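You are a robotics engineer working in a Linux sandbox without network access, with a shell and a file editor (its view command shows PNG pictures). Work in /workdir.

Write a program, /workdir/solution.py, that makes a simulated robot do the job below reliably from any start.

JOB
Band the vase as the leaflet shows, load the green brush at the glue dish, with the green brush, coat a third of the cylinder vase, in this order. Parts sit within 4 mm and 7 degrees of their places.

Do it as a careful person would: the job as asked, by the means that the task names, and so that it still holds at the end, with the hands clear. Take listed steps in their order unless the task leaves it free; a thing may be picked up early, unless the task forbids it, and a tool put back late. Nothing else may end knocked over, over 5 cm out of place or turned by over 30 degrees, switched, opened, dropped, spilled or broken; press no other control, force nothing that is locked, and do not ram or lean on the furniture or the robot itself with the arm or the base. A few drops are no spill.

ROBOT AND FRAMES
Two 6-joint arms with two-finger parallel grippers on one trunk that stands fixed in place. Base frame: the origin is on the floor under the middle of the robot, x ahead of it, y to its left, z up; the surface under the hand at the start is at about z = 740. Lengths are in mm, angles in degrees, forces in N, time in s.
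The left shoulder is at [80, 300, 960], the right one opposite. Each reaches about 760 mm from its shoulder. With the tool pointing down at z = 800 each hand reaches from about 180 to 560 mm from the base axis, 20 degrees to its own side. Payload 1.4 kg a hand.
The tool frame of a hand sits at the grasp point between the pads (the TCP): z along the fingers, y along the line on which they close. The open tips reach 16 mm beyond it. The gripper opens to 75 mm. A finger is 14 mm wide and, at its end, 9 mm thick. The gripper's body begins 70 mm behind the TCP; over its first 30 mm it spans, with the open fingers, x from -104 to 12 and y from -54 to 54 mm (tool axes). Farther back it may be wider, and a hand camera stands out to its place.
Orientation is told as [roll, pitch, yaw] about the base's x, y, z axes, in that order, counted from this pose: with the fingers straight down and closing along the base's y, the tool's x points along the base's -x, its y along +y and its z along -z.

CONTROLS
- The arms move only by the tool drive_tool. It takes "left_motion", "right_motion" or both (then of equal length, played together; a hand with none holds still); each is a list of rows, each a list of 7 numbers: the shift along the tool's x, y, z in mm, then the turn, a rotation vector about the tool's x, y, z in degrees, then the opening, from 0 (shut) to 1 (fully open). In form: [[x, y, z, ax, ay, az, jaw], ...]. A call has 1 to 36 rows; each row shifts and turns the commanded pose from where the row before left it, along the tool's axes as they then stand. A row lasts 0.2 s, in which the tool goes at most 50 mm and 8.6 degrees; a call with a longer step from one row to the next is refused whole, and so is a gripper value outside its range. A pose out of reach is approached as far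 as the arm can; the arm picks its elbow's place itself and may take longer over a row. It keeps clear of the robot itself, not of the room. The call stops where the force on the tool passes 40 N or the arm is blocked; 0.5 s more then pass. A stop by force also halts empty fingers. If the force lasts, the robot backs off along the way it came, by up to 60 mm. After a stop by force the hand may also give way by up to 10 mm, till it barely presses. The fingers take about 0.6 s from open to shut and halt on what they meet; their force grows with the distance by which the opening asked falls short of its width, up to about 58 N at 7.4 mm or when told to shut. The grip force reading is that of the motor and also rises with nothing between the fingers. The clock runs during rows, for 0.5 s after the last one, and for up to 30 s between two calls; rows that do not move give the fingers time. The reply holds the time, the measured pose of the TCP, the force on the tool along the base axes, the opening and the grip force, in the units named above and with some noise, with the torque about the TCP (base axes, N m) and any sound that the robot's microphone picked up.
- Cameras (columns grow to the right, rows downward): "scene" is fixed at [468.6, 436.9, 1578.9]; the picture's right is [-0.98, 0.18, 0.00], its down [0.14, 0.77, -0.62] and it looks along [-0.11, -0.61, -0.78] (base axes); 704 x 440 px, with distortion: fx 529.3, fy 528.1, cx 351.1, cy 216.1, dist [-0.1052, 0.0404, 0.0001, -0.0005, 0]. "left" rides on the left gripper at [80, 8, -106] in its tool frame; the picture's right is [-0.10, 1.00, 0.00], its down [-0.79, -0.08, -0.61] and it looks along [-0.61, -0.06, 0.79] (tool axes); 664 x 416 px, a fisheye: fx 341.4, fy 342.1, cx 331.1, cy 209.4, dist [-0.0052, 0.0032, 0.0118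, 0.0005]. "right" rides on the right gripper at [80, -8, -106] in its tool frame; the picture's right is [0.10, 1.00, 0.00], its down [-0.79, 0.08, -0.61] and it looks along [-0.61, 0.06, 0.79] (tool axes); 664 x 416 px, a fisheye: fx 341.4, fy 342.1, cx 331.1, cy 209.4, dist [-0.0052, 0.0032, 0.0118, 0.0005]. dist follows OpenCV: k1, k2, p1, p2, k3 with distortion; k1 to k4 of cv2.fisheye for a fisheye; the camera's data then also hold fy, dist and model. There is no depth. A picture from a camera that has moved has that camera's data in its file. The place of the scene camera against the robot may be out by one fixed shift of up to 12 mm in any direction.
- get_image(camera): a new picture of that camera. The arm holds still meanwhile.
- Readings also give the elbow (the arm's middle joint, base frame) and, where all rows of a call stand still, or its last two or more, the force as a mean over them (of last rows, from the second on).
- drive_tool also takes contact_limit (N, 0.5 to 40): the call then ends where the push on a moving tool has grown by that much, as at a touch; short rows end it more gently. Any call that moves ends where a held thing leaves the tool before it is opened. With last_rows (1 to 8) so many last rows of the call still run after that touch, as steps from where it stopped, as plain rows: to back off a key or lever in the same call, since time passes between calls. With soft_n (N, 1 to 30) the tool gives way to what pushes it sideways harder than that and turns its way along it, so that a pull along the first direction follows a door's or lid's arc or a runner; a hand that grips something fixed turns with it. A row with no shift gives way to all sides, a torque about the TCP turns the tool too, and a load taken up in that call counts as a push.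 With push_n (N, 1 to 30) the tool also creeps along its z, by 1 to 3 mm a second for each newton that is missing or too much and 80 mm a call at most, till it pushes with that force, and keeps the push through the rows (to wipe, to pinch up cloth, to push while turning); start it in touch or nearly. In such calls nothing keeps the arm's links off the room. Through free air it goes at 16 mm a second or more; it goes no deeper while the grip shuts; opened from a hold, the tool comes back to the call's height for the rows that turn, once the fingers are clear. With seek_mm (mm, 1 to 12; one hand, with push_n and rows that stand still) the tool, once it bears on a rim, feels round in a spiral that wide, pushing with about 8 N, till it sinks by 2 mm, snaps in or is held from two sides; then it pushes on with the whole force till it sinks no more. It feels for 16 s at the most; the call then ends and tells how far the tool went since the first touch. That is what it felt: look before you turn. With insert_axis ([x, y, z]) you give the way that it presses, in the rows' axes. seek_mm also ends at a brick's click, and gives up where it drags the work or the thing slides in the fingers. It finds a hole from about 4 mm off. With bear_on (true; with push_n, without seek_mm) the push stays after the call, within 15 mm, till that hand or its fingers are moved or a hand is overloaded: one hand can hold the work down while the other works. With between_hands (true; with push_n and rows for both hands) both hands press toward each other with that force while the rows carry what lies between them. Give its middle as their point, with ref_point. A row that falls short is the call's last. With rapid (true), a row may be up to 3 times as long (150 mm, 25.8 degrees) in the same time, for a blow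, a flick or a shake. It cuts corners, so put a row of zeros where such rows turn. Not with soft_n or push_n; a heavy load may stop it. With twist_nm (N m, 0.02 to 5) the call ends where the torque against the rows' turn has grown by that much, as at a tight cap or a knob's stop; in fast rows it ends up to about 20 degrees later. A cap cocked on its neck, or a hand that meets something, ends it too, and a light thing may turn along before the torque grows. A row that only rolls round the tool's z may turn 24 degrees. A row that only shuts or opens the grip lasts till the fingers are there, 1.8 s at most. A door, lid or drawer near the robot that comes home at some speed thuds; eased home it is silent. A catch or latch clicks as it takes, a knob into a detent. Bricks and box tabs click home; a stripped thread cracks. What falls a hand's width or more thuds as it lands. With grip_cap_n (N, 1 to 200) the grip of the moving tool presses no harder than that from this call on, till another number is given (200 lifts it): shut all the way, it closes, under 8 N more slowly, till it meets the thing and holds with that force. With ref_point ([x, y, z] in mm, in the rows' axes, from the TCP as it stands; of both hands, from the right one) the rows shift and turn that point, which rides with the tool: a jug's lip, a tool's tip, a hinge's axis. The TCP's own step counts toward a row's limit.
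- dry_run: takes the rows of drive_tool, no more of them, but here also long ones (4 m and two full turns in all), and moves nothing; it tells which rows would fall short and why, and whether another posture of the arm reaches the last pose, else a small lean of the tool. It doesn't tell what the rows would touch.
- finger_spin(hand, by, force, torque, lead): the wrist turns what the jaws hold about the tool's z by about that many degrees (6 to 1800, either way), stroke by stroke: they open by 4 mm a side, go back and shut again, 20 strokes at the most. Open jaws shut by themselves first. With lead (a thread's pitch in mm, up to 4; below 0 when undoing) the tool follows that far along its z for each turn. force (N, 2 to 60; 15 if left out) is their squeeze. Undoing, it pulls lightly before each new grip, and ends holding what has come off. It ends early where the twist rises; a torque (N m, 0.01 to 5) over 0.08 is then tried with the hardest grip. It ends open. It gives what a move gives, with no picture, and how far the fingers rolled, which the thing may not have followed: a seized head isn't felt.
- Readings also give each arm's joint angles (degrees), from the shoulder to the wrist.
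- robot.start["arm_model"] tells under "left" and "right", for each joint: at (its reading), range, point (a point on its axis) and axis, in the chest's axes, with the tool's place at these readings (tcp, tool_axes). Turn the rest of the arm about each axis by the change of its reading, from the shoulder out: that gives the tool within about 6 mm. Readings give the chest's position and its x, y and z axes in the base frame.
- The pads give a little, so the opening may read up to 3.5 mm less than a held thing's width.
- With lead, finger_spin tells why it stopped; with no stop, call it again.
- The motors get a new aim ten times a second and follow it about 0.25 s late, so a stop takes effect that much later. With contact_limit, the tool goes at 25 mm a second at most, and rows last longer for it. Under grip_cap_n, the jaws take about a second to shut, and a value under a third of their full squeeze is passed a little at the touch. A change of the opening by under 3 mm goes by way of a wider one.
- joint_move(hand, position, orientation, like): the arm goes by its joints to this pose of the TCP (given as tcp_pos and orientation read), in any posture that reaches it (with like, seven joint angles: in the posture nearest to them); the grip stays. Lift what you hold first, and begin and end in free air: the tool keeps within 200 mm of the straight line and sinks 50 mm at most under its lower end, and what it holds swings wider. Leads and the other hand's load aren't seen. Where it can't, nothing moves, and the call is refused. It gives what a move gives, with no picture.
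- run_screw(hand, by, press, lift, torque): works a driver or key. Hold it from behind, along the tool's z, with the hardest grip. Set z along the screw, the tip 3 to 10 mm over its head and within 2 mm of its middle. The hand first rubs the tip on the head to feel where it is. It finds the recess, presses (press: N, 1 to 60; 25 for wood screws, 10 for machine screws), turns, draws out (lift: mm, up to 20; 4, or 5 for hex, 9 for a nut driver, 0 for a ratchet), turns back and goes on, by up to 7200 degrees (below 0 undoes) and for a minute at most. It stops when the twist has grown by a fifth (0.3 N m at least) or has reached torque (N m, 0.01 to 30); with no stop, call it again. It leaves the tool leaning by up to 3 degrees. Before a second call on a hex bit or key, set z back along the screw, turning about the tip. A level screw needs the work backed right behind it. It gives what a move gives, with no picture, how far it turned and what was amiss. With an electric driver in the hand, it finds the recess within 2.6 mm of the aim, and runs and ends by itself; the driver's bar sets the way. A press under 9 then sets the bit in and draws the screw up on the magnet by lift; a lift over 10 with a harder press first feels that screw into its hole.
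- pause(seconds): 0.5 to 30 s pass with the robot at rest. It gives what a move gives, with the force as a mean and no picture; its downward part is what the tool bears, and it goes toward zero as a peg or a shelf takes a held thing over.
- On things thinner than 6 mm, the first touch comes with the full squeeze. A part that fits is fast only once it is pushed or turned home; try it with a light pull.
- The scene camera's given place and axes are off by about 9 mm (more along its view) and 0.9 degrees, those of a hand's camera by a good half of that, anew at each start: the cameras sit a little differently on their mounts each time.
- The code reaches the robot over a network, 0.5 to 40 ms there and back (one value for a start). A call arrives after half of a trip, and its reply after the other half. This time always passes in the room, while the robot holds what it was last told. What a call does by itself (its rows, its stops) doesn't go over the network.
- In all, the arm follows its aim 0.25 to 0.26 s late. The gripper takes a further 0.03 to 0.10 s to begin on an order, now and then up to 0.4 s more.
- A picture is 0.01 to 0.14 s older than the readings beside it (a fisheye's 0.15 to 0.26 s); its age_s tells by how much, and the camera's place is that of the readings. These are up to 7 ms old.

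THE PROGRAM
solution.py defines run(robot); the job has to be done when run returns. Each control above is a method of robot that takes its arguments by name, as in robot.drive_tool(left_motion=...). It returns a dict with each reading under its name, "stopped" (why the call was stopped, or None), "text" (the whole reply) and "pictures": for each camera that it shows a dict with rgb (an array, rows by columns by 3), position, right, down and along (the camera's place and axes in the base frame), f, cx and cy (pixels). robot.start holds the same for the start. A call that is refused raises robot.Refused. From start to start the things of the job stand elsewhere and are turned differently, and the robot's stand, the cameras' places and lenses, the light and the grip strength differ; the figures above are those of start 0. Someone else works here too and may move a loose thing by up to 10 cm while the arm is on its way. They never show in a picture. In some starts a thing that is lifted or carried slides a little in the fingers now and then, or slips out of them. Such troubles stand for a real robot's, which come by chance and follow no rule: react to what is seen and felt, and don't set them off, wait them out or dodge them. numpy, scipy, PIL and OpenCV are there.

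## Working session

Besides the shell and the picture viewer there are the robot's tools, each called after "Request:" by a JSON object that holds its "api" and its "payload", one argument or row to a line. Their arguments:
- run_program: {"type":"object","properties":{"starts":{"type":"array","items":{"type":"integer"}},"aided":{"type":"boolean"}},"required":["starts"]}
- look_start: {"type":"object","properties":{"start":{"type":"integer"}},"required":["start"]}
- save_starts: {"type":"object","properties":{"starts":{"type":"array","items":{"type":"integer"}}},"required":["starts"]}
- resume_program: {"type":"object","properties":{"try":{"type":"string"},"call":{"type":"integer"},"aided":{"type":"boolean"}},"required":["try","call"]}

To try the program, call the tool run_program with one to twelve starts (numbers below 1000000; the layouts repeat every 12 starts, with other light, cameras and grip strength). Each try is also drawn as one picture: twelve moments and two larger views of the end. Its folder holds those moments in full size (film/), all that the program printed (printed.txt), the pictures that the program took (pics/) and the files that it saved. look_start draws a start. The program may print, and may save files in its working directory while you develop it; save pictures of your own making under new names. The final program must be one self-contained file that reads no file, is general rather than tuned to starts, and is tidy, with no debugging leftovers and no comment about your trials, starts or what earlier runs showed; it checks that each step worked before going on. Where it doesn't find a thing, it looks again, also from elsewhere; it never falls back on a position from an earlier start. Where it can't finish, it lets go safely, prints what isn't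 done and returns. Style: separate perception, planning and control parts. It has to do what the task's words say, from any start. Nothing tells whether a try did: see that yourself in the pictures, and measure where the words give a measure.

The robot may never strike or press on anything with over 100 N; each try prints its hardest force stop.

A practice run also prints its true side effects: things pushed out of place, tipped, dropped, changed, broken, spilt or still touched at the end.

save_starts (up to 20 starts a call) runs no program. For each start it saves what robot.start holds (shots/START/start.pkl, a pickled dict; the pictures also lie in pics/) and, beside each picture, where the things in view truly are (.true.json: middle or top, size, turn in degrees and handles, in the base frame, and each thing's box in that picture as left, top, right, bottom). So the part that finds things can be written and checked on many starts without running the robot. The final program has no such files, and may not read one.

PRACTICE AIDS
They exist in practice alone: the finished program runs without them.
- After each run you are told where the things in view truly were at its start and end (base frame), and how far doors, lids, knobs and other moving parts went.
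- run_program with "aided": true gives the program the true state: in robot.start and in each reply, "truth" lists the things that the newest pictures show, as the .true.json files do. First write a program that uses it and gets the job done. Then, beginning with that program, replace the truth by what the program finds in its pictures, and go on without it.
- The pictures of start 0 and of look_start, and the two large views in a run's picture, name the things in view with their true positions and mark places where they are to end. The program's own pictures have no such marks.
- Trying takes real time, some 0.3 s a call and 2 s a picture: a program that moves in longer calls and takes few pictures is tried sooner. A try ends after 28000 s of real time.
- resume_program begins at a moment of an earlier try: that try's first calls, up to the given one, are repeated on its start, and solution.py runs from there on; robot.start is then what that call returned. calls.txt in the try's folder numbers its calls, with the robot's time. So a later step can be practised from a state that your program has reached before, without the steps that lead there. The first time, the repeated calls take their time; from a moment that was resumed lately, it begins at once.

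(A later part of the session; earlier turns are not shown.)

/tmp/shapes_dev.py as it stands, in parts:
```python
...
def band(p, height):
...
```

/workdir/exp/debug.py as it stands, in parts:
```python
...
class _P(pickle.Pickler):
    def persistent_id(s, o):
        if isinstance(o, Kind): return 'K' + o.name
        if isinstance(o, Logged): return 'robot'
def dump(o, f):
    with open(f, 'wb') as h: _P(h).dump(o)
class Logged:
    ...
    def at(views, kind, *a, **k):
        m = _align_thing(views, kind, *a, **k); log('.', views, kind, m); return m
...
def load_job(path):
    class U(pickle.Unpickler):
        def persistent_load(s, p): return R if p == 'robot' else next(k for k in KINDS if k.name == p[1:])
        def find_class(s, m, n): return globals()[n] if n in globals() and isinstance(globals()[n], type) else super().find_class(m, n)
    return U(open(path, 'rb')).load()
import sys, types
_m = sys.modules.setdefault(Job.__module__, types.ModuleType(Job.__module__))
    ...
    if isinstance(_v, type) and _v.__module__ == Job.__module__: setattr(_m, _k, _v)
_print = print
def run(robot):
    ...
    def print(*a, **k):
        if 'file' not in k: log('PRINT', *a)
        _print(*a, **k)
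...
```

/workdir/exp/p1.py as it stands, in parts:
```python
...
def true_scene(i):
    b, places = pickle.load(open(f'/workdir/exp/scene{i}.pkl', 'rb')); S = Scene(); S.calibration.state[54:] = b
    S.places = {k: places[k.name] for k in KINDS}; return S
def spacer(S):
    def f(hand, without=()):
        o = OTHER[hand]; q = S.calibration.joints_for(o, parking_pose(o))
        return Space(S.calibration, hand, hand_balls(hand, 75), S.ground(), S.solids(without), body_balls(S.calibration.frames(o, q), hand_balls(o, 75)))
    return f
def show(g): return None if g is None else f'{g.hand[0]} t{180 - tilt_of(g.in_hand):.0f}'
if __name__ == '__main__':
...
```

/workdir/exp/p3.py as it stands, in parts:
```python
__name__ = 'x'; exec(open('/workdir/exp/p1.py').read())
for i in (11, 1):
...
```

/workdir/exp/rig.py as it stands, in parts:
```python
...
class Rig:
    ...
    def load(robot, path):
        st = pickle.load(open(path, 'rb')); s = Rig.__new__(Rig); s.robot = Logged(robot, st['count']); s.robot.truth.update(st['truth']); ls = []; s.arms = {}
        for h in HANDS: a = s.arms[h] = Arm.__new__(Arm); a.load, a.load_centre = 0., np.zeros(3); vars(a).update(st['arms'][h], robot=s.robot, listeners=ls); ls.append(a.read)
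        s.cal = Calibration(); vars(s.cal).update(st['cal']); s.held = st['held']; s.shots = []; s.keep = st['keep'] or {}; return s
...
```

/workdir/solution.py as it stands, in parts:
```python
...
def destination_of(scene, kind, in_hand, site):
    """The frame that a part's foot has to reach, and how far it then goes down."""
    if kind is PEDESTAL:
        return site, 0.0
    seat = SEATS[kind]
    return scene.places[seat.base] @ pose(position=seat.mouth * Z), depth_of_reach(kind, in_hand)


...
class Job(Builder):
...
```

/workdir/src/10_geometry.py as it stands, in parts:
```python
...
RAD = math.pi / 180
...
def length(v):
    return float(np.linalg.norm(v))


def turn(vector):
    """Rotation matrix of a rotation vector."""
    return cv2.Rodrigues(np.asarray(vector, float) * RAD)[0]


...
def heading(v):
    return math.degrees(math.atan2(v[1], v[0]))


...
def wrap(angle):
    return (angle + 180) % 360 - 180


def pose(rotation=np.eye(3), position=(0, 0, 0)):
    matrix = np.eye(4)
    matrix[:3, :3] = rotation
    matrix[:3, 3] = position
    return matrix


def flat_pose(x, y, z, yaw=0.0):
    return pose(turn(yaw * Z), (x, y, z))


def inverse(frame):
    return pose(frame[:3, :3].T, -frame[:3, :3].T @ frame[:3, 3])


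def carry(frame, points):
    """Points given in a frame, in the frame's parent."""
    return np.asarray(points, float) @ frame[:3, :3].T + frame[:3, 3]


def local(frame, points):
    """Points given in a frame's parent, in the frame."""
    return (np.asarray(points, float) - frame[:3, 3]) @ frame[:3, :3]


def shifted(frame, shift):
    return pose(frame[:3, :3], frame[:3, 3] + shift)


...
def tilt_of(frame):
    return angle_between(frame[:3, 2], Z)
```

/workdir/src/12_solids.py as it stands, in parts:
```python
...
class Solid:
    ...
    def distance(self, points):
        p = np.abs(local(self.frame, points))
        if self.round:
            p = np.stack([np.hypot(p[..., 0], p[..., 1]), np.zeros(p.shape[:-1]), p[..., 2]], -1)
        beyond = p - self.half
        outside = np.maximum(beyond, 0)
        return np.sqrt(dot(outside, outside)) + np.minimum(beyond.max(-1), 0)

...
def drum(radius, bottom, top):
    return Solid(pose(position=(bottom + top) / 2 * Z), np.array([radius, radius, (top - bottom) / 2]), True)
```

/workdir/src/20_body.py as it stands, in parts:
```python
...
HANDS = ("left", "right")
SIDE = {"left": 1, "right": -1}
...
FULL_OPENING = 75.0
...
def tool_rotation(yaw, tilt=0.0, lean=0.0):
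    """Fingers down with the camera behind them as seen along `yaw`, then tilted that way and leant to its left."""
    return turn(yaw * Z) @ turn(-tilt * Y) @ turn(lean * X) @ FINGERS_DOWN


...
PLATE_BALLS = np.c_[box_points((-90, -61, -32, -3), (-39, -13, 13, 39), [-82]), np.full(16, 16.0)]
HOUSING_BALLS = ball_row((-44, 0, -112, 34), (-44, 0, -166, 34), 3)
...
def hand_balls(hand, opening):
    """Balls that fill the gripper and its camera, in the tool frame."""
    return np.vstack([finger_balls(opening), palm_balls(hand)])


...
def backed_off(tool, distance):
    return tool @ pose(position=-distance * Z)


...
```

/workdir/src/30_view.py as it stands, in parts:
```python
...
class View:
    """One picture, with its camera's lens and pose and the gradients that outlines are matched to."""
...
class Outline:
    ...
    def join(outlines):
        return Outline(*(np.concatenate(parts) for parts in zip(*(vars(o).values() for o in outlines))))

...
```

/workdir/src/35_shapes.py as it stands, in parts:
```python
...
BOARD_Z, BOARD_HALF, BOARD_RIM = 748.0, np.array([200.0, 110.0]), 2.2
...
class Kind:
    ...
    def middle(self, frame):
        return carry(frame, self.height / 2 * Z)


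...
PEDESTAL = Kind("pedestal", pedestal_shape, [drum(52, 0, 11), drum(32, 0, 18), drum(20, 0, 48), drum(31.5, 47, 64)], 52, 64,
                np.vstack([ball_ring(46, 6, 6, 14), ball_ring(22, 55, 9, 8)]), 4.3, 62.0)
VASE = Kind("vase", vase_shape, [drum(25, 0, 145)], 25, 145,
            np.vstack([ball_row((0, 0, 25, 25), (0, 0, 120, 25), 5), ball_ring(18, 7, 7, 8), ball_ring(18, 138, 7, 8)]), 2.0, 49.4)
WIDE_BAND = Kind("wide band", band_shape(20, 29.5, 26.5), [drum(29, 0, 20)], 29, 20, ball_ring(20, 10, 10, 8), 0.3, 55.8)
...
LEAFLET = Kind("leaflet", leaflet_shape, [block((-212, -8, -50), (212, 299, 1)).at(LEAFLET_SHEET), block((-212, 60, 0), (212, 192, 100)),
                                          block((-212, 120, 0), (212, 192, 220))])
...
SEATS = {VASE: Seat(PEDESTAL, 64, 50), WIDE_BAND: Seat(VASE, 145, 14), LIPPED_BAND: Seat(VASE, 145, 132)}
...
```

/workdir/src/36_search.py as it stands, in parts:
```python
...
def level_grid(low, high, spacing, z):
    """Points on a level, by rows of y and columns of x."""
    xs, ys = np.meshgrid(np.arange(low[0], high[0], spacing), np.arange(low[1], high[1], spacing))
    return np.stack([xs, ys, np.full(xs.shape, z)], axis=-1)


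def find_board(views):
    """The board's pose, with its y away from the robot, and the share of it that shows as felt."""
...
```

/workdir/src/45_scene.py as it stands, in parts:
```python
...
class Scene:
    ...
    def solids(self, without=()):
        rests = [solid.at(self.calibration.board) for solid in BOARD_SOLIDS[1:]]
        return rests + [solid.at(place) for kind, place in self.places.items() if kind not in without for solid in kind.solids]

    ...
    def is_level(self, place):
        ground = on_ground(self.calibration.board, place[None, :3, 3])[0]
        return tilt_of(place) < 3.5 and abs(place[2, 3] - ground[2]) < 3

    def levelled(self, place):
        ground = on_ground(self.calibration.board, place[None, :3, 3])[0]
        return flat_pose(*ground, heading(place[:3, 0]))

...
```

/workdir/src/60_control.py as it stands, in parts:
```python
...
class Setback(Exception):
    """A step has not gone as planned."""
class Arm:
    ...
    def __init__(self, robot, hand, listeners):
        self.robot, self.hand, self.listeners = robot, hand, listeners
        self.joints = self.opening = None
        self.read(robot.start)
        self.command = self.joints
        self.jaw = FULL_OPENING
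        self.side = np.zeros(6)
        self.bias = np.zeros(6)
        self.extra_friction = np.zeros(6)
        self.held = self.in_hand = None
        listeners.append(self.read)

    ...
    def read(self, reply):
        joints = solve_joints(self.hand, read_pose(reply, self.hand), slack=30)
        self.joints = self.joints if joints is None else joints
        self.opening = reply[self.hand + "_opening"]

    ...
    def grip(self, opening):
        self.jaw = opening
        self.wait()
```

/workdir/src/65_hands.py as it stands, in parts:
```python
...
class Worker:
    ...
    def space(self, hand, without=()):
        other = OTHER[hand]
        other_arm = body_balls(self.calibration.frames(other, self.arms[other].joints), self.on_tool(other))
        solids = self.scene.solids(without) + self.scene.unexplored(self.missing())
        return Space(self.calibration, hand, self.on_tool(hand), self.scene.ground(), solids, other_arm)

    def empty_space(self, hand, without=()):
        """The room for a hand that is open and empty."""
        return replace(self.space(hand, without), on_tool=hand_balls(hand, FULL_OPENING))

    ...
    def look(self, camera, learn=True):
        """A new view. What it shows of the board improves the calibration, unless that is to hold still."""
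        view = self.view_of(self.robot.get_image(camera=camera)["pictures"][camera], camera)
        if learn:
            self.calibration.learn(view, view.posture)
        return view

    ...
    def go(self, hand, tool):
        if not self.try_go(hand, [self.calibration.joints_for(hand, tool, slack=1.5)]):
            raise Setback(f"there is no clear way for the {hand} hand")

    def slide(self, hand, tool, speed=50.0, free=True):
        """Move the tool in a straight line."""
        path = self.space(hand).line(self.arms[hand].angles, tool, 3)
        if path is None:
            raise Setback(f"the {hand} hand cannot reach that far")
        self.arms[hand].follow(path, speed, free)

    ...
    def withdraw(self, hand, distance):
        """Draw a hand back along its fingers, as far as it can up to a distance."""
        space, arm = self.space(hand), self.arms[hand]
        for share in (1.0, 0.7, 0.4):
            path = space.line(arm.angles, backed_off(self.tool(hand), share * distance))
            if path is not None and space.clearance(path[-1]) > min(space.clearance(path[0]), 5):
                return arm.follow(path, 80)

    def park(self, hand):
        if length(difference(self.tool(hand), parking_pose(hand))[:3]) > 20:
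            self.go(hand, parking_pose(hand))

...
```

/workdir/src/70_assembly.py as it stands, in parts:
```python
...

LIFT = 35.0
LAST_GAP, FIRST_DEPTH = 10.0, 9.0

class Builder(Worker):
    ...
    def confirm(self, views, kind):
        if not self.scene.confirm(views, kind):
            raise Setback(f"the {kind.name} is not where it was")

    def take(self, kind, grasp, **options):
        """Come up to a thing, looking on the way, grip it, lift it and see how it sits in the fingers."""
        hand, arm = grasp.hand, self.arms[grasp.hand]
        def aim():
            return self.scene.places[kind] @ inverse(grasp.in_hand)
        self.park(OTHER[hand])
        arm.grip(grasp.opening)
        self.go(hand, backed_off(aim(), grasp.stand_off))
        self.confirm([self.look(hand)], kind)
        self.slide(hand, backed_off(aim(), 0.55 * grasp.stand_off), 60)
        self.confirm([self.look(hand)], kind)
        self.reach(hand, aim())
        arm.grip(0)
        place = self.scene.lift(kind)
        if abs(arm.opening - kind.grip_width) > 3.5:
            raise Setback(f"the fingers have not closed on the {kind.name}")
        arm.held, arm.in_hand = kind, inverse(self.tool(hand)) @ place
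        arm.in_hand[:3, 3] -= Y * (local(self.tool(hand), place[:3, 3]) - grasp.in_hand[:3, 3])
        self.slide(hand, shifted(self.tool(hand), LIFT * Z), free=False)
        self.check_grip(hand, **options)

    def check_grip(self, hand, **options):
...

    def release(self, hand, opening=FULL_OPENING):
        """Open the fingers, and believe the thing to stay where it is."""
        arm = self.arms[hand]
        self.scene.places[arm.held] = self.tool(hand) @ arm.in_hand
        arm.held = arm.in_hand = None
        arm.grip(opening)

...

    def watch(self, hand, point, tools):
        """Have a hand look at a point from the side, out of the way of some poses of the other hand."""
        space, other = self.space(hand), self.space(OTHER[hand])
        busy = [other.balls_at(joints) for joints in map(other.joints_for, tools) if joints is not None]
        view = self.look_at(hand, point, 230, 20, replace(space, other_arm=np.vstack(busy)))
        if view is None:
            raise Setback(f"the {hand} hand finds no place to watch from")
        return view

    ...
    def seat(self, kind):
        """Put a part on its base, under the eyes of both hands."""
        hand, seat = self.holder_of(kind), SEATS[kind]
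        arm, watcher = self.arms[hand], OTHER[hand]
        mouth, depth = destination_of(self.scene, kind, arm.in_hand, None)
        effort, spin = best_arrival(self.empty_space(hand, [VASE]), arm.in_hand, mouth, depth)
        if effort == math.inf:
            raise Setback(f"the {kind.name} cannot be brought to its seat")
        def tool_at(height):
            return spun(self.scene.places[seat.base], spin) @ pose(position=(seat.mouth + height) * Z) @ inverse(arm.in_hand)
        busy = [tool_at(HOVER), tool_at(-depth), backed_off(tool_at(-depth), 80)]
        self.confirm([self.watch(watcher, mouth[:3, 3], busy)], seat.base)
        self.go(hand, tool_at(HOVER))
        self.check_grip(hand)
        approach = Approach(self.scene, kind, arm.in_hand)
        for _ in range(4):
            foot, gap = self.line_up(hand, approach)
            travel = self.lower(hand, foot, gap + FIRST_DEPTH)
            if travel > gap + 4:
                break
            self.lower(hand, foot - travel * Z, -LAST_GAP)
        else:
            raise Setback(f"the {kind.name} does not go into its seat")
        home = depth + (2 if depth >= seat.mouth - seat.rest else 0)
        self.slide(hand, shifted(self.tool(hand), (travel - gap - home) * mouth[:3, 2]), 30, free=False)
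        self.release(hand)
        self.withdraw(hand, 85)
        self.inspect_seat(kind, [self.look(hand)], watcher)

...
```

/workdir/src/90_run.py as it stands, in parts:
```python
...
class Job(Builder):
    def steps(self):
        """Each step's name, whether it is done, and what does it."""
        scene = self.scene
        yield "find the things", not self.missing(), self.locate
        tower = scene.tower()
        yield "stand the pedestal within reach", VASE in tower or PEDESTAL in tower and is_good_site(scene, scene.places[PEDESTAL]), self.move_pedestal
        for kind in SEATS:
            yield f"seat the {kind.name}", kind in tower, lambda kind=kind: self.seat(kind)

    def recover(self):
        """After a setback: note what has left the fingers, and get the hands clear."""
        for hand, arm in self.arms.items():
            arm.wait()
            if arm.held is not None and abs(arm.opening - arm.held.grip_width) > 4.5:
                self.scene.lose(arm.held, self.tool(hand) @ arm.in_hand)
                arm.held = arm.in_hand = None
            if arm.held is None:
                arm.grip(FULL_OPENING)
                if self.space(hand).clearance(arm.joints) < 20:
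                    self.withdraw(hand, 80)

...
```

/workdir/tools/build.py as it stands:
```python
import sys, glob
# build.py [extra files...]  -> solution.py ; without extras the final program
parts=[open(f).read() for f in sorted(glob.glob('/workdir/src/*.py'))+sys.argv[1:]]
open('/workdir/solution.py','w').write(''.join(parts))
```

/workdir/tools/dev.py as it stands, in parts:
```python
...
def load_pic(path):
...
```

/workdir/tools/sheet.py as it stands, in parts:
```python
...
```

```bash
cd /workdir && cat > src/54_grasps.py <<'EOF'
# ======================================================================================
# Planning: how to take the parts and where to build
# ======================================================================================

HOVER, LIFT = 22.0, 35.0
FINGER_GRACE = 12.0
SPINS = np.arange(0, 360, 10.0)


@dataclass
class Grasp:
    """How to take a thing: its pose in the tool frame, the fingers' opening on it and before it,
    and from how far back along them to come."""
    in_hand: np.ndarray
    width: float
    dislike: float = 0.0
    opening: float = FULL_OPENING
    hand: str = ""
    stand_off: float = 60.0


def hold(tilt, height, in_tool):
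    """A round thing's pose in the frame of a tilted tool, where its axis at some height passes a point."""
    return pose(position=in_tool) @ inverse(pose(tool_rotation(0, tilt), height * Z))


def clasps(kind):
    """The ways to hold a round thing across its middle."""
    if kind is VASE:
        for tilt in (25, 35, 45, 55):
            under_palm = (60 - kind.radius * math.sin(tilt * RAD)) / math.cos(tilt * RAD)
            yield Grasp(hold(tilt, kind.height - under_palm, -2 * X), kind.grip_width, abs(tilt - 27) / 5)
        for tilt, height in itertools.product((63, 70, 77, 84, 88, 92), (64, 72, 80)):
            yield Grasp(hold(tilt, height, 7 * Z - 2 * X), kind.grip_width, tilt / 6)
    else:
        for tilt, higher in itertools.product((-15, -5, 5, 15, 25, 35, 45), (0, 3)):
            yield Grasp(hold(tilt, max(kind.height - 1, 19) + higher, -4 * X), kind.grip_width, abs(tilt - 30) / 4 + higher)


def pinches(band):
    """The ways to hold a band by its wall, which need less room but only serve to move it."""
    for tilt, side in itertools.product((-20, -10, 5, 20), (-1, 1)):
        yield Grasp(hold(tilt, 20, side * (band.radius - 2) * Y - 4 * X), 4.0, abs(tilt - 10) / 6, opening=30.0)


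def spun(frame, spin):
    return frame @ pose(turn(spin * Z))


def depth_of_reach(kind, in_hand):
    """How far a held part can follow its axis into its seat before the vase's top nears the palm."""
    seat = SEATS[kind]
    depths = np.arange(seat.mouth - seat.rest, 0, -2.0)
    if seat.base is not VASE:
        return depths[0]
    hand = np.vstack([PLATE_BALLS, HOUSING_BALLS])
    gaps = [(drum(VASE.radius, -200, depth).at(in_hand).distance(hand[:, :3]) - hand[:, 3]).min() for depth in depths]
    return depths[np.argmax(np.array(gaps) > 3)]


def best_arrival(space, in_hand, frame, depth):
    """The least effort and the spin with which a held round thing can come down its axis to below a frame."""
    def effort(spin):
        end = spun(frame, spin) @ pose(position=-depth * Z) @ inverse(in_hand)
        return space.effort([shifted(end, (depth + HOVER) * frame[:3, 2]), end, backed_off(end, 80)], grace=FINGER_GRACE)
    return min((effort(spin), spin) for spin in SPINS)


def seat_of(scene, kind, in_hand):
    """The frame of the mouth that a part's foot has to reach, and how far it then goes down."""
    seat = SEATS[kind]
    return scene.places[seat.base] @ pose(position=seat.mouth * Z), depth_of_reach(kind, in_hand)


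def best_departure(space, kind, place, in_hand):
    """The least effort with which a round thing can be taken, and the spin and the stand-off for it."""
    top = max(carry(place, kind.balls[:, :3])[:, 2] + kind.balls[:, 3])
    options = []
    for spin in SPINS:
        tool = spun(place, spin) @ inverse(in_hand)
        stand_off = float(np.clip((top + 35 - tool[2, 3]) / max(-tool[2, 2], 0.01), 60, 130))
        options.append((space.effort([tool, backed_off(tool, stand_off), shifted(tool, LIFT * Z)], grace=FINGER_GRACE), spin, stand_off))
    return min(options)


def plan_grasp(scene, kind, place, grasps, space_for, site=None):
    """The easiest grasp of a round thing with which it can also be put on a site or else on its seat; or None."""
    least, best = math.inf, None
    for grasp, hand in itertools.product(sorted(grasps, key=lambda grasp: grasp.dislike), HANDS):
        if grasp.dislike >= least:
            break
        effort, spin, stand_off = best_departure(space_for(hand, [kind], grasp.opening), kind, place, grasp.in_hand)
        effort += grasp.dislike
        if effort < least:
            goal, beside = ((site, 0.0), [kind]) if site is not None else (seat_of(scene, kind, grasp.in_hand), [kind, VASE])
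            effort += best_arrival(space_for(hand, beside, grasp.opening), grasp.in_hand, *goal)[0]
        if effort < least:
            least, best = effort, replace(grasp, in_hand=spun(grasp.in_hand, -spin), hand=hand, stand_off=stand_off)
    return best


def reach_from(hand, point):
    return length(np.subtract(point[:2], (60, 300 * SIDE[hand])))


def is_good_site(scene, place):
    """Whether the vase can be built up and coated on a pedestal that stands there."""
    before_leaflet = -local(scene.places[LEAFLET], place[:3, 3])[1]
    return (scene.is_level(place) and before_leaflet > 55
            and 330 < reach_from("right", place[:3, 3]) < 560 and 420 < reach_from("left", place[:3, 3]) < 670)


def free_sites(scene, kind):
    """Places on the board for a round thing, first those with room, in easy reach and near to where it is."""
    points = carry(scene.calibration.board, level_grid((-160, -70), (161, 71), 14.0, 0).reshape(-1, 3))
    gaps = np.min([solid.distance(points + 8 * Z) for solid in scene.solids([kind])], axis=0) - kind.radius
    ways = np.linalg.norm(points - scene.places[kind][:3, 3], axis=1)
    right, left = (np.array([reach_from(hand, point) for point in points]) for hand in ("right", "left"))
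    strains = np.maximum(right - 490, 0) + (np.maximum(left - 600, 0) if kind is PEDESTAL else np.maximum(260 - right, 0))
    inside = np.all(np.abs(local(scene.calibration.board, points)[:, :2]) < BOARD_HALF - kind.radius - 4, axis=1)
    order = np.argsort(np.maximum(55 - gaps, 0) + 0.15 * ways + 0.5 * strains)
    sites = [flat_pose(*points[k]) for k in order if gaps[k] > 12 and inside[k]]
    return [site for site in sites if kind is not PEDESTAL or is_good_site(scene, site)]


def plan_move(scene, kind, space_for):
    """A grasp and a site that bring the pedestal to where the vase can be built, or a band to where it can be clasped."""
    for site in free_sites(scene, kind)[:24:3]:
        if kind is PEDESTAL or plan_grasp(scene, kind, site, clasps(kind), space_for):
            grasps = clasps(kind) if kind.height > WIDE_BAND.height else [*clasps(kind), *pinches(kind)]
            grasp = plan_grasp(scene, kind, scene.places[kind], grasps, space_for, site)
            if grasp:
                return grasp, site
    return None


EOF
python - <<'EOF'
p='/workdir/exp/p1.py'; s=open(p).read()
s=s.replace("def f(hand, without=()):","def f(hand, without=(), opening=75):").replace("hand, hand_balls(hand, 75), S.g","hand, hand_balls(hand, opening), S.g")
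i=s.index("def show")
s=s[:i]+'''def show(g): return None if g is None else f'{g.hand[0]} t{180 - tilt_of(g.in_hand):.0f} w{g.width:.0f}'
def assembled(i, out=[]):
    S = true_scene(i); f = spacer(S)
    def move(k):
        m = plan_move(S, k, f); out.append(f'{k.name[:4]} move ' + (f'{length(m[1][:3,3]-S.places[k][:3,3]):.0f} {m[1][:2,3].round()} {show(m[0])}' if m else 'None'))
        if m: S.places[k] = m[1]
    if not is_good_site(S, S.places[PEDESTAL]): move(PEDESTAL)
    for k, seat in SEATS.items():
        g = plan_grasp(S, k, S.places[k], clasps(k), f)
        if g is None: move(k); g = plan_grasp(S, k, S.places[k], clasps(k), f)
        out.append(f'{k.name[:4]} {show(g)}' + (f' d{depth_of_reach(k, g.in_hand):.0f}' if g else '')); S.places[k] = S.places[seat.base] @ pose(position=seat.rest * Z)
    return S
if __name__ == '__main__':
  for i in range(12):
    out = []; t = time.time(); assembled(i, out); print(i, ' | '.join(out), f'{time.time() - t:.1f}s', flush=True)
'''
open(p,'w').write(s)

p='/workdir/src/65_hands.py'; s=open(p).read()
s=s.replace('''    def empty_space(self, hand, without=()):
        """The room for a hand that is open and empty."""
        return replace(self.space(hand, without), on_tool=hand_balls(hand, FULL_OPENING))''','''    def empty_space(self, hand, without=(), opening=FULL_OPENING):
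        """The room for a hand that is open and empty."""
        return replace(self.space(hand, without), on_tool=hand_balls(hand, opening))''')
open(p,'w').write(s)

p='/workdir/src/60_control.py'; s=open(p).read()
s=s.replace("self.held = self.in_hand = None\n        listeners","self.held = self.in_hand = self.grasp = None\n        listeners")
open(p,'w').write(s)

p='/workdir/src/70_assembly.py'; s=open(p).read()
s=s.replace("LIFT = 35.0\n","")
s=s.replace("abs(arm.opening - kind.grip_width) > 3.5","abs(arm.opening - grasp.width) > 3.5")
s=s.replace("arm.held, arm.in_hand = kind, inverse(self.tool(hand)) @ place","arm.held, arm.grasp, arm.in_hand = kind, grasp, inverse(self.tool(hand)) @ place")
i=s.index("    def release("); j=s.index("    def watch(")
s=s[:i]+'''    def release(self, hand):
        """Open the fingers, and believe the thing to stay where it is."""
        arm = self.arms[hand]
        self.scene.places[arm.held] = self.tool(hand) @ arm.in_hand
        arm.held = None
        arm.grip(arm.grasp.opening)

    def clear_the_table(self):
        for hand in HANDS:
            self.park(hand)

    def holder_of(self, kind):
        return next((hand for hand, arm in self.arms.items() if arm.held is kind), None)

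    def fetch(self, kind):
        """Take a part so that it can be seated, after moving it first if it lies too awkwardly."""
        for moved in (False, True):
            self.clear_the_table()
            grasp = plan_grasp(self.scene, kind, self.scene.places[kind], clasps(kind), self.empty_space)
            if grasp is not None:
                return self.take(kind, grasp)
            if not moved:
                self.move(kind)
        raise Setback(f"no hand can take the {kind.name}")

    def move(self, kind):
        """Stand a round thing on a better place."""
        self.clear_the_table()
        plan = plan_move(self.scene, kind, self.empty_space)
        if plan is None:
            raise Setback(f"no hand can move the {kind.name} to a better place")
        grasp, site = plan
        self.take(kind, grasp)
        self.set_down(grasp.hand, site)

    def set_down(self, hand, site):
        """Stand a held round thing on a level place."""
        arm = self.arms[hand]
        kind = arm.held
        effort, spin = best_arrival(self.empty_space(hand, opening=arm.grasp.opening), arm.in_hand, site, 0)
        if effort == math.inf:
            raise Setback(f"the {kind.name} cannot be set down there")
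        self.go(hand, shifted(spun(site, spin), HOVER * Z) @ inverse(arm.in_hand))
        self.check_grip(hand)
        self.slide(hand, shifted(spun(site, spin), -3 * Z) @ inverse(arm.in_hand), 25, free=False)
        self.release(hand)
        self.scene.places[kind] = self.scene.levelled(self.scene.places[kind])
        self.withdraw(hand, 80)
        self.confirm([self.look(hand)], kind)

'''+s[j:]
s=s.replace('''        hand, seat = self.holder_of(kind), SEATS[kind]
''','''        if self.holder_of(kind) is None:
            self.fetch(kind)
        hand, seat = self.holder_of(kind), SEATS[kind]
''')
s=s.replace("destination_of(self.scene, kind, arm.in_hand, None)","seat_of(self.scene, kind, arm.in_hand)")
open(p,'w').write(s)
p='/workdir/src/90_run.py'; s=open(p).read()
s=s.replace("self.move_pedestal","lambda: self.move(PEDESTAL)").replace("arm.held.grip_width","arm.grasp.width").replace("arm.held = arm.in_hand = None","arm.held = None")
open(p,'w').write(s)
EOF
python exp/p1.py
```

```text
0 vase r t25 w49 d14 | wide move 96 [ 299. -241.] r t20 w4 | wide r t25 w56 d77 | lipp r t15 w56 d13 13.7s
1 vase r t70 w49 d14 | wide l t35 w56 d83 | lipp r t25 w56 d13 8.9s
2 pede move 65 [522. -77.] r t35 w62 | vase l t45 w49 d14 | wide l t45 w56 d85 | lipp r t35 w56 d13 6.3s
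3 vase r t35 w49 d14 | wide l t35 w56 d83 | lipp r t35 w56 d13 5.5s
4 vase r t25 w49 d14 | wide move 73 [ 279. -257.] r t20 w4 | wide r t25 w56 d77 | lipp r t15 w56 d13 20.1s
5 pede move 215 [429. -88.] r t35 w62 | vase r t25 w49 d14 | wide l t45 w56 d85 | lipp r t35 w56 d13 10.9s
6 vase r t55 w49 d14 | wide r t25 w56 d77 | lipp r t25 w56 d13 8.6s
7 vase r t35 w49 d14 | wide r t25 w56 d77 | lipp r t25 w56 d13 9.3s
8 pede move 273 [ 485. -121.] l t35 w62 | vase r t25 w49 d14 | wide r t25 w56 d77 | lipp r t25 w56 d13 7.5s
9 vase r t35 w49 d14 | wide r t25 w56 d77 | lipp r t25 w56 d13 6.3s
10 pede move 251 [441. -56.] l t25 w62 | vase l t45 w49 d14 | wide r t25 w56 d81 | lipp r t35 w56 d13 10.3s
11 vase r t77 w49 d14 | wide l t35 w56 d85 | lipp r t35 w56 d13 12.8s
```

```bash
cd /workdir && python tools/build.py exp/debug.py && mkdir -p /tmp/fake && timeout 300 python tools/fake.py 9; tail -20 /tmp/fake/log.txt
```

```text
tail: cannot open '/tmp/fake/log.txt' for reading: No such file or directory
```

```bash
cd /workdir && ls; tail -c 600 solution.py; ls /tmp/fake; cat log.txt | tail
```

```text
exp
log.txt
pics
runs
shots
solution.py
src
start0
tools
viz
  global R, print
    R = Logged(robot); install()
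    def print(*a, **k):
        if 'file' not in k: log('PRINT', *a)
        _print(*a, **k)
    job = None
    try:
        if RESUME:
            job = load_job(RESUME); R.count = int(RESUME.split('_')[-1][:-4])
        else:
            job = Job(R); job.begin()
        job.work()
    except Exception:
        log(traceback.format_exc()); _print(traceback.format_exc()[-700:])
    finally:
        if job: save(job); log('END', job.scene.places); _print('sim time', R.t, 'calls', R.count, 'pics', len(SHOTS), 'cpu', round(time.process_time()))
shots.pkl
state_0.pkl
state_107.pkl
state_128.pkl
state_13.pkl
state_139.pkl
state_14.pkl
state_145.pkl
state_154.pkl
state_155.pkl
state_16.pkl
state_161.pkl
state_190.pkl
state_2.pkl
state_207.pkl
state_213.pkl
state_22.pkl
state_220.pkl
state_24.pkl
state_28.pkl
state_29.pkl
state_35.pkl
state_39.pkl
state_40.pkl
state_41.pkl
state_44.pkl
state_45.pkl
state_46.pkl
state_47.pkl
state_53.pkl
state_54.pkl
state_55.pkl
state_59.pkl
state_61.pkl
state_70.pkl
state_98.pkl
wig.pkl
  55    0.0   search = (M(<144.5,426.3,740.4 t0.1 y-0> s0.00 n0) M(<105.8,-67.4,740.4 t0.5 y0> s0.00 n0) M(<122.8,422.0,740.8 t0.9 y-0> s0.00 n0) M(<192.2,545.8,740.8 t1.5 y-0> s0.00 n0)) cpu5.8
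  55    0.0   search = (M(<107.4,497.3,763.4 t88.3 y-31> s0.00 n0) M(<56.5,473.0,766.4 t89.3 y99> s0.00 n0) M(<71.1,489.9,765.0 t89.7 y55> s0.00 n0) M(<80.7,502.7,767.2 t85.6 y-93> s0.00 n0)) cpu32.7
  55    0.0   search = (M(<113.7,406.3,739.5 t3.5 y-0> s0.00 n0) M(<155.6,487.0,741.1 t4.8 y-0> s0.00 n0) M(<113.6,325.8,741.5 t3.3 y0> s0.00 n0) M(<142.8,402.0,740.8 t3.0 y-0> s0.00 n0)) cpu5.7
  55    0.0   search = (M(<126.8,542.2,741.6 t3.5 y-0> s0.00 n0) M(<134.7,356.6,739.9 t2.5 y0> s0.00 n0) M(<119.1,355.1,742.3 t0.9 y-0> s0.00 n0) M(<173.6,485.8,741.5 t3.6 y0> s0.00 n0)) cpu5.0
  55    0.0   search = (M(<100.5,-558.8,743.8 t4.3 y87> s0.00 n0) M(<106.3,-560.7,747.7 t1.1 y-91> s0.00 n0) M(<112.2,-552.1,748.3 t2.3 y90> s0.00 n0) M(<103.6,-547.2,743.6 t0.4 y-99> s0.00 n0)) cpu4.4
  55    0.0   . (V13 V14 V15 V16 V17 V18 V19 V20) brush M(<100.5,-558.8,743.8 t70.8 y87> s0.00 n0)
  55    0.0   search = (M(<96.6,-554.1,741.1 t0.1 y161> s0.00 n13) M(<95.8,-535.4,739.3 t0.2 y22> s0.00 n13) M(<95.9,-560.1,740.5 t0.2 y15> s0.00 n13) M(<97.8,-533.8,740.1 t0.4 y159> s0.00 n14)) cpu2.4
  55    0.0  find (V13 V14 V15 V16 V17 V18 V19 V20) (leaflet pedestal vase wide band lipped band brush glue dish) = None {} cpu70.3
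  57    0.0    (board not matched)
  57    0.0  look right V22
```

```bash
cd /workdir && rm -f log.txt && rm -rf /tmp/fake
```

```text
(no output)
```

Request:
{"api": "run_program", "payload": {
  "starts": [57,51,54,58],
  "aided": true
}}

```text
start 57: the program ran to its end; ended at 6 s after 2 calls; force stops 0; side effects: none; picture: runs/023_start57/film.png
truly, at the start (base frame, mm): glass pedestal middle [512.0, -98.0, 780.0], turned 177.0 degrees; cylinder vase middle [573.0, 2.0, 820.0], turned -138.0 degrees; wide rhinestone band middle [317.0, -116.0, 758.0], turned -41.0 degrees; lipped rhinestone band middle [392.0, -202.0, 756.0], turned -46.0 degrees; green brush middle [449.0, 5.0, 771.0], turned -138.0 degrees; glue dish middle [734.0, 169.0, 753.0], turned -82.0 degrees; vase project board middle [493.0, -62.0, 756.0], turned -138.0 degrees; vase leaflet middle [688.0, -264.0, 873.0], turned -145.0 degrees
truly, at the end (base frame, mm): glass pedestal middle [512.0, -98.0, 780.0], turned 177.0 degrees; cylinder vase middle [573.0, 2.0, 820.0], turned -138.0 degrees; wide rhinestone band middle [317.0, -116.0, 758.0], turned -41.0 degrees; lipped rhinestone band middle [392.0, -202.0, 756.0], turned -46.0 degrees; green brush middle [449.0, 5.0, 771.0], turned -138.0 degrees; glue dish middle [734.0, 169.0, 753.0], turned -82.0 degrees; vase project board middle [493.0, -62.0, 756.0], turned -138.0 degrees; vase leaflet middle [688.0, -264.0, 873.0], turned -145.0 degrees
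^^^^^^^^^^^^^^^^^^^^^^^^^^^^^^^^^^^^^^^^^^^^^^^^^^^^^^^^^^^^^^^^^^^^^^^^^^
  File "solution.py", line 2034, in <genexpr>
    name, action = next(((name, action) for name, done, action in self.steps() if not done), (None, None))
                                                                  ~~~~~~~~~~^^
  File "solution.py", line 2132, in steps
    save(self); dump(self, f'state_{R.count}.pkl'); log('== state saved')
                ~~~~^^^^^^^^^^^^^^^^^^^^^^^^^^^^^^
  File "solution.py", line 2062, in dump
    with open(f, 'wb') as h: _P(h).dump(o)
                             ~~~~~~~~~~^^^
_pickle.PicklingError: Can't pickle <class '<run_path>.Job'>: import of module '<run_path>' failed

sim time 5.5 calls 2 pics 0 cpu 2

start 51: the program ran to its end; ended at 6 s after 2 calls; force stops 0; side effects: none; picture: runs/023_start51/film.png
truly, at the start (base frame, mm): glass pedestal middle [457.0, 54.0, 780.0], turned -54.0 degrees; cylinder vase middle [552.0, -112.0, 820.0], turned 50.0 degrees; wide rhinestone band middle [276.0, -191.0, 758.0], turned -135.0 degrees; lipped rhinestone band middle [344.0, -322.0, 754.0], turned 37.0 degrees; green brush middle [277.0, -37.0, 746.0], turned -132.0 degrees; glue dish middle [641.0, 76.0, 753.0], turned 177.0 degrees; vase project board middle [410.0, -120.0, 756.0], turned -135.0 degrees; vase leaflet middle [653.0, -225.0, 873.0], turned -132.0 degrees
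truly, at the end (base frame, mm): glass pedestal middle [457.0, 54.0, 780.0], turned -54.0 degrees; cylinder vase middle [552.0, -112.0, 820.0], turned 50.0 degrees; wide rhinestone band middle [276.0, -191.0, 758.0], turned -135.0 degrees; lipped rhinestone band middle [344.0, -322.0, 754.0], turned 37.0 degrees; green brush middle [277.0, -37.0, 746.0], turned -132.0 degrees; glue dish middle [641.0, 76.0, 753.0], turned 177.0 degrees; vase project board middle [410.0, -120.0, 756.0], turned -135.0 degrees; vase leaflet middle [653.0, -225.0, 873.0], turned -132.0 degrees
^^^^^^^^^^^^^^^^^^^^^^^^^^^^^^^^^^^^^^^^^^^^^^^^^^^^^^^^^^^^^^^^^^^^^^^^^^
  File "solution.py", line 2034, in <genexpr>
    name, action = next(((name, action) for name, done, action in self.steps() if not done), (None, None))
                                                                  ~~~~~~~~~~^^
  File "solution.py", line 2132, in steps
    save(self); dump(self, f'state_{R.count}.pkl'); log('== state saved')
                ~~~~^^^^^^^^^^^^^^^^^^^^^^^^^^^^^^
  File "solution.py", line 2062, in dump
    with open(f, 'wb') as h: _P(h).dump(o)
                             ~~~~~~~~~~^^^
_pickle.PicklingError: Can't pickle <class '<run_path>.Job'>: import of module '<run_path>' failed

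sim time 5.7 calls 2 pics 0 cpu 3

start 54: the program ran to its end; ended at 6 s after 2 calls; force stops 0; side effects: none; picture: runs/023_start54/film.png
truly, at the start (base frame, mm): glass pedestal middle [498.0, -143.0, 780.0], turned 44.0 degrees; cylinder vase middle [679.0, -11.0, 820.0], turned -92.0 degrees; wide rhinestone band middle [320.0, -114.0, 758.0], turned 10.0 degrees; lipped rhinestone band middle [395.0, -222.0, 756.0], turned 24.0 degrees; green brush middle [449.0, 10.0, 771.0], turned -141.0 degrees; glue dish middle [718.0, 174.0, 753.0], turned 173.0 degrees; vase project board middle [490.0, -59.0, 756.0], turned -141.0 degrees; vase leaflet middle [701.0, -213.0, 873.0], turned -134.0 degrees
truly, at the end (base frame, mm): glass pedestal middle [498.0, -143.0, 780.0], turned 44.0 degrees; cylinder vase middle [679.0, -11.0, 820.0], turned -92.0 degrees; wide rhinestone band middle [320.0, -114.0, 758.0], turned 10.0 degrees; lipped rhinestone band middle [395.0, -222.0, 756.0], turned 24.0 degrees; green brush middle [449.0, 10.0, 771.0], turned -141.0 degrees; glue dish middle [718.0, 174.0, 753.0], turned 173.0 degrees; vase project board middle [490.0, -59.0, 756.0], turned -141.0 degrees
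^^^^^^^^^^^^^^^^^^^^^^^^^^^^^^^^^^^^^^^^^^^^^^^^^^^^^^^^^^^^^^^^^^^^^^^^^^
  File "solution.py", line 2034, in <genexpr>
    name, action = next(((name, action) for name, done, action in self.steps() if not done), (None, None))
                                                                  ~~~~~~~~~~^^
  File "solution.py", line 2132, in steps
    save(self); dump(self, f'state_{R.count}.pkl'); log('== state saved')
                ~~~~^^^^^^^^^^^^^^^^^^^^^^^^^^^^^^
  File "solution.py", line 2062, in dump
    with open(f, 'wb') as h: _P(h).dump(o)
                             ~~~~~~~~~~^^^
_pickle.PicklingError: Can't pickle <class '<run_path>.Job'>: import of module '<run_path>' failed

sim time 5.6 calls 2 pics 0 cpu 2

start 58: the program ran to its end; ended at 8 s after 4 calls; force stops 0; side effects: none; picture: runs/023_start58/film.png
truly, at the start (base frame, mm): glass pedestal middle [551.0, 182.0, 779.0], turned -49.0 degrees; cylinder vase middle [661.0, 121.0, 812.0], turned -134.0 degrees; wide rhinestone band middle [327.0, -69.0, 758.0], turned -139.0 degrees; lipped rhinestone band middle [424.0, -141.0, 756.0], turned 132.0 degrees; green brush middle [434.0, 39.0, 754.0], turned 155.0 degrees; glue dish middle [659.0, 305.0, 753.0], turned 20.0 degrees; vase project board middle [445.0, -14.0, 756.0], turned -135.0 degrees; vase leaflet middle [683.0, -128.0, 873.0], turned -134.0 degrees; teal ribbon spool middle [354.0, -714.0, 754.0], turned -135.0 degrees
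truly, at the end (base frame, mm): glass pedestal middle [551.0, 182.0, 779.0], turned -49.0 degrees; cylinder vase middle [661.0, 121.0, 812.0], turned -134.0 degrees; wide rhinestone band middle [327.0, -69.0, 758.0], turned -139.0 degrees; lipped rhinestone band middle [424.0, -141.0, 756.0], turned 132.0 degrees; green brush middle [434.0, 39.0, 754.0], turned 155.0 degrees; glue dish middle [659.0, 305.0, 753.0], turned 20.0 degrees; vase project board middle [445.0, -14.0, 756.0], turned -135.0 degrees
^^^^^^^^^^^^^^^^^^^^^^^^^^^^^^^^^^^^^^^^^^^^^^^^^^^^^^^^^^^^^^^^^^^^^^^^^^
  File "solution.py", line 2034, in <genexpr>
    name, action = next(((name, action) for name, done, action in self.steps() if not done), (None, None))
                                                                  ~~~~~~~~~~^^
  File "solution.py", line 2132, in steps
    save(self); dump(self, f'state_{R.count}.pkl'); log('== state saved')
                ~~~~^^^^^^^^^^^^^^^^^^^^^^^^^^^^^^
  File "solution.py", line 2062, in dump
    with open(f, 'wb') as h: _P(h).dump(o)
                             ~~~~~~~~~~^^^
_pickle.PicklingError: Can't pickle <class '<run_path>.Job'>: import of module '<run_path>' failed

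sim time 5.6 calls 4 pics 2 cpu 4
```

```bash
cd /workdir && python - <<'EOF'
p='exp/debug.py'; s=open(p).read()
s=s.replace("        if isinstance(o, Logged): return 'robot'\n","        if isinstance(o, Logged): return 'robot'\n        if isinstance(o, type) and o.__module__ == Job.__module__: return 'C' + o.__name__\n")
s=s.replace("return R if p == 'robot' else next(","return R if p == 'robot' else globals()[p[1:]] if p[0] == 'C' else next(")
i=s.index("import sys, types"); j=s.index("_print = print")
s=s[:i]+s[j:]
s=s.replace("        def find_class(s, m, n): return globals()[n] if n in globals() and isinstance(globals()[n], type) else super().find_class(m, n)\n","")
open(p,'w').write(s)
EOF
cat runs/023_start58/log.txt | head -20; python tools/build.py exp/debug.py; cat > tools/smoke.py <<'EOF'
# runs solution.py the way the runner does, on a kinematic stand-in, until the first pictures
import runpy, os, pickle, sys
os.makedirs('/tmp/fake', exist_ok=True); os.chdir('/tmp/fake')
g = runpy.run_path('/workdir/solution.py')
class Stop(Exception): pass
class Fake:
    class Refused(Exception): pass
    def __init__(s): s.start = pickle.load(open('/workdir/shots/9/start.pkl', 'rb')); s.T = {h: g['read_pose'](s.start, h) for h in g['HANDS']}; s.r = dict(s.start, stopped=None)
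    def drive_tool(s, **kw):
        for h in g['HANDS']:
            for r in kw.get(h + '_motion') or []: s.T[h] = s.T[h] @ g['pose'](g['turn'](r[3:6]), r[:3])
            s.r[h + '_tcp_pos'] = s.T[h][:3, 3].tolist(); s.r[h + '_orientation'] = g['Rotation'].from_matrix(s.T[h][:3, :3] @ g['FINGERS_DOWN']).as_euler('xyz', degrees=True).tolist()
        return dict(s.r)
    def get_image(s, camera): raise Stop
g['run'](Fake())
EOF
python tools/smoke.py; ls /tmp/fake
```

```text
   0    0.0 > begin
   0    0.0  find_mount = None {left:0.75 right:0.00}
   0    0.0  find_mount = None {left:0.75 right:0.87}
   1    3.1  slide left <275.0,320.0,985.0 t0.0 y180> 200 = None err [-0.24  0.22  1.38  0.22  0.11 -0.04] q [  4.  -3. 106.  77.  90.   5.]
   2    5.6  slide right <275.0,-320.0,985.0 t0.0 y180> 200 = None err [ 1.57  0.98 -2.71 -0.02  0.01  0.23] q [ -4.  -2. 107.  76.  90.  -5.]
   2    5.6  find_board = (<336.0,-92.0,748.0 t0.0 y-158> 0.82)
   2    5.6    (board not matched)
   3    5.6  look scene V0 glas:[551.0, 182.0, 779.0]t8 cyli:[661.0, 121.0, 812.0]t0
   3    5.6  find_board = (<308.0,-104.0,748.0 t0.0 y-160> 0.82)
   3    5.6    (board not matched)
   4    5.6  look left V1 glas:[551.0, 182.0, 779.0]t8 cyli:[661.0, 121.0, 812.0]t0
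   4    5.6  find_board = (<320.0,-96.0,748.0 t0.0 y-154> 0.83)
   4    5.6 Traceback (most recent call last):
  File "solution.py", line 2158, in run
    job.work()
    ~~~~~~~~^^
  File "solution.py", line 2034, in work
    name, action = next(((name, action) for name, done, action in self.steps() if not done), (None, None))
                   ~~~~^^^^^^^^^^^^^^^^^^^^^^^^^^^^^^^^^^^^^^^^^^^^^^^^^^^^^^^^^^^^^^^^^^^^^^^^^^^^^^^^^^^
  File "solution.py", line 2034, in <genexpr>
ok(hand) if self.try_go(hand, viewpoints(space, point, distance, elevation)) else None
           ~~~~~~~~~^^^^^^
  File "/workdir/solution.py", line 2105, in look
    v = _look(self, camera, learn); v.n = len(SHOTS)
  File "/workdir/solution.py", line 1730, in look
    view = self.view_of(self.robot.get_image(camera=camera)["pictures"][camera], camera)
                        ~~~~~~~~~~~~~~~~~~~~^^^^^^^^^^^^^^^
  File "/workdir/solution.py", line 2068, in call
    r = getattr(s.robot, name)(**kw); s.count += 1; s.t = r.get('time_s', s.t); s.last = r
  File "/workdir/tools/smoke.py", line 14, in get_image
    def get_image(s, camera): raise Stop
                              ^^^^^^^^^^
Stop

sim time 0.0 calls 3 pics 0 cpu 3
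log.txt
shots.pkl
state_2.pkl
```

View /workdir/runs/023_start58/pics/000_scene.png

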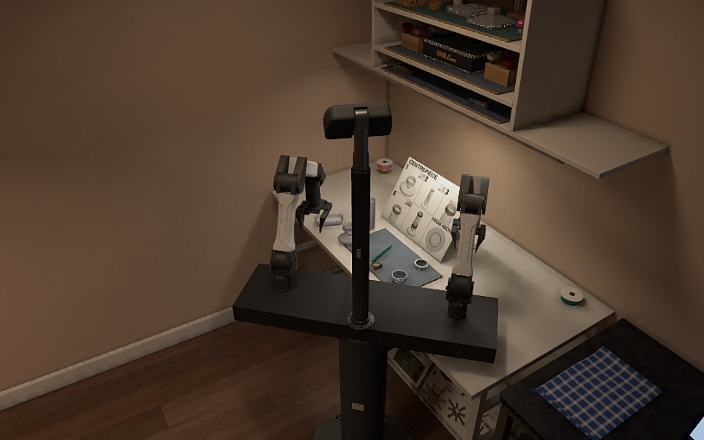

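```bash
cd /workdir && ls runs/023_start58/pics; cat > exp/b3.py <<'EOF'
exec(open('/workdir/tools/dev.py').read())
BO = {0:(385,-158,-130),1:(410,-49,-135),2:(480,-96,-89),3:(410,-120,-135),4:(375,-156,-135),5:(375,-85,-135),6:(490,-59,-141),7:(445,-14,-135),8:(445,-85,-135),9:(493,-62,-138),10:(445,-14,-135),11:(445,-14,-135)}
files = [(i, f'/workdir/shots/{i}/pics/000_scene.png') for i in sorted(map(int, os.listdir('/workdir/shots')))] + [(int(d.split('start')[1]), d + '/pics/000_scene.png') for d in sorted(glob.glob('/workdir/runs/02[13]_*'))]
for i, f in files:
    v = View(load_pic(f)); b, s = find_board([v]); t = BO[i % 12]; e = length(b[:2, 3] - t[:2])
    print(f'{i}:{e:.0f}/{wrap(heading(b[:3,0]) - t[2]):.0f}/{s:.2f}' + ('!!!' if e > 35 else ''), end='  ', flush=True)
EOF
python exp/b3.py
```

```text
000_left.json
000_left.png
000_right.json
000_right.png
000_scene.json
000_scene.png
004_scene.json
004_scene.png
005_left.json
005_left.png
0:13/1/0.66  1:24/0/0.55  2:4/-1/0.68  3:13/2/0.76  4:1/2/0.79  5:15/-2/0.73  6:9/0/0.66  7:14/0/0.68  8:23/0/0.78  9:15/2/0.55  10:22/2/0.78  11:18/0/0.62  12:12/1/0.71  13:17/0/0.64  14:18/0/0.72  15:22/0/0.77  16:18/0/0.69  17:25/0/0.82  18:19/-2/0.64  19:7/-2/0.74  20:3/0/0.79  21:4/2/0.53  22:7/0/0.52  23:40/0/0.65!!!  24:11/-0/0.67  25:14/0/0.66  26:20/0/0.68  27:12/0/0.74  28:28/0/0.78  29:55/-2/0.83!!!  30:34/0/0.68  31:10/0/0.66  36:15/-0/0.62  37:26/0/0.68  38:20/-1/0.74  39:19/0/0.74  40:11/0/0.73  41:13/0/0.74  42:6/0/0.67  43:11/0/0.76  44:21/0/0.75  45:14/0/0.56  46:26/2/0.53  47:14/0/0.63  51:27/0/0.72  54:13/0/0.67  57:10/0/0.53  58:134/-22/0.82!!!  
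```

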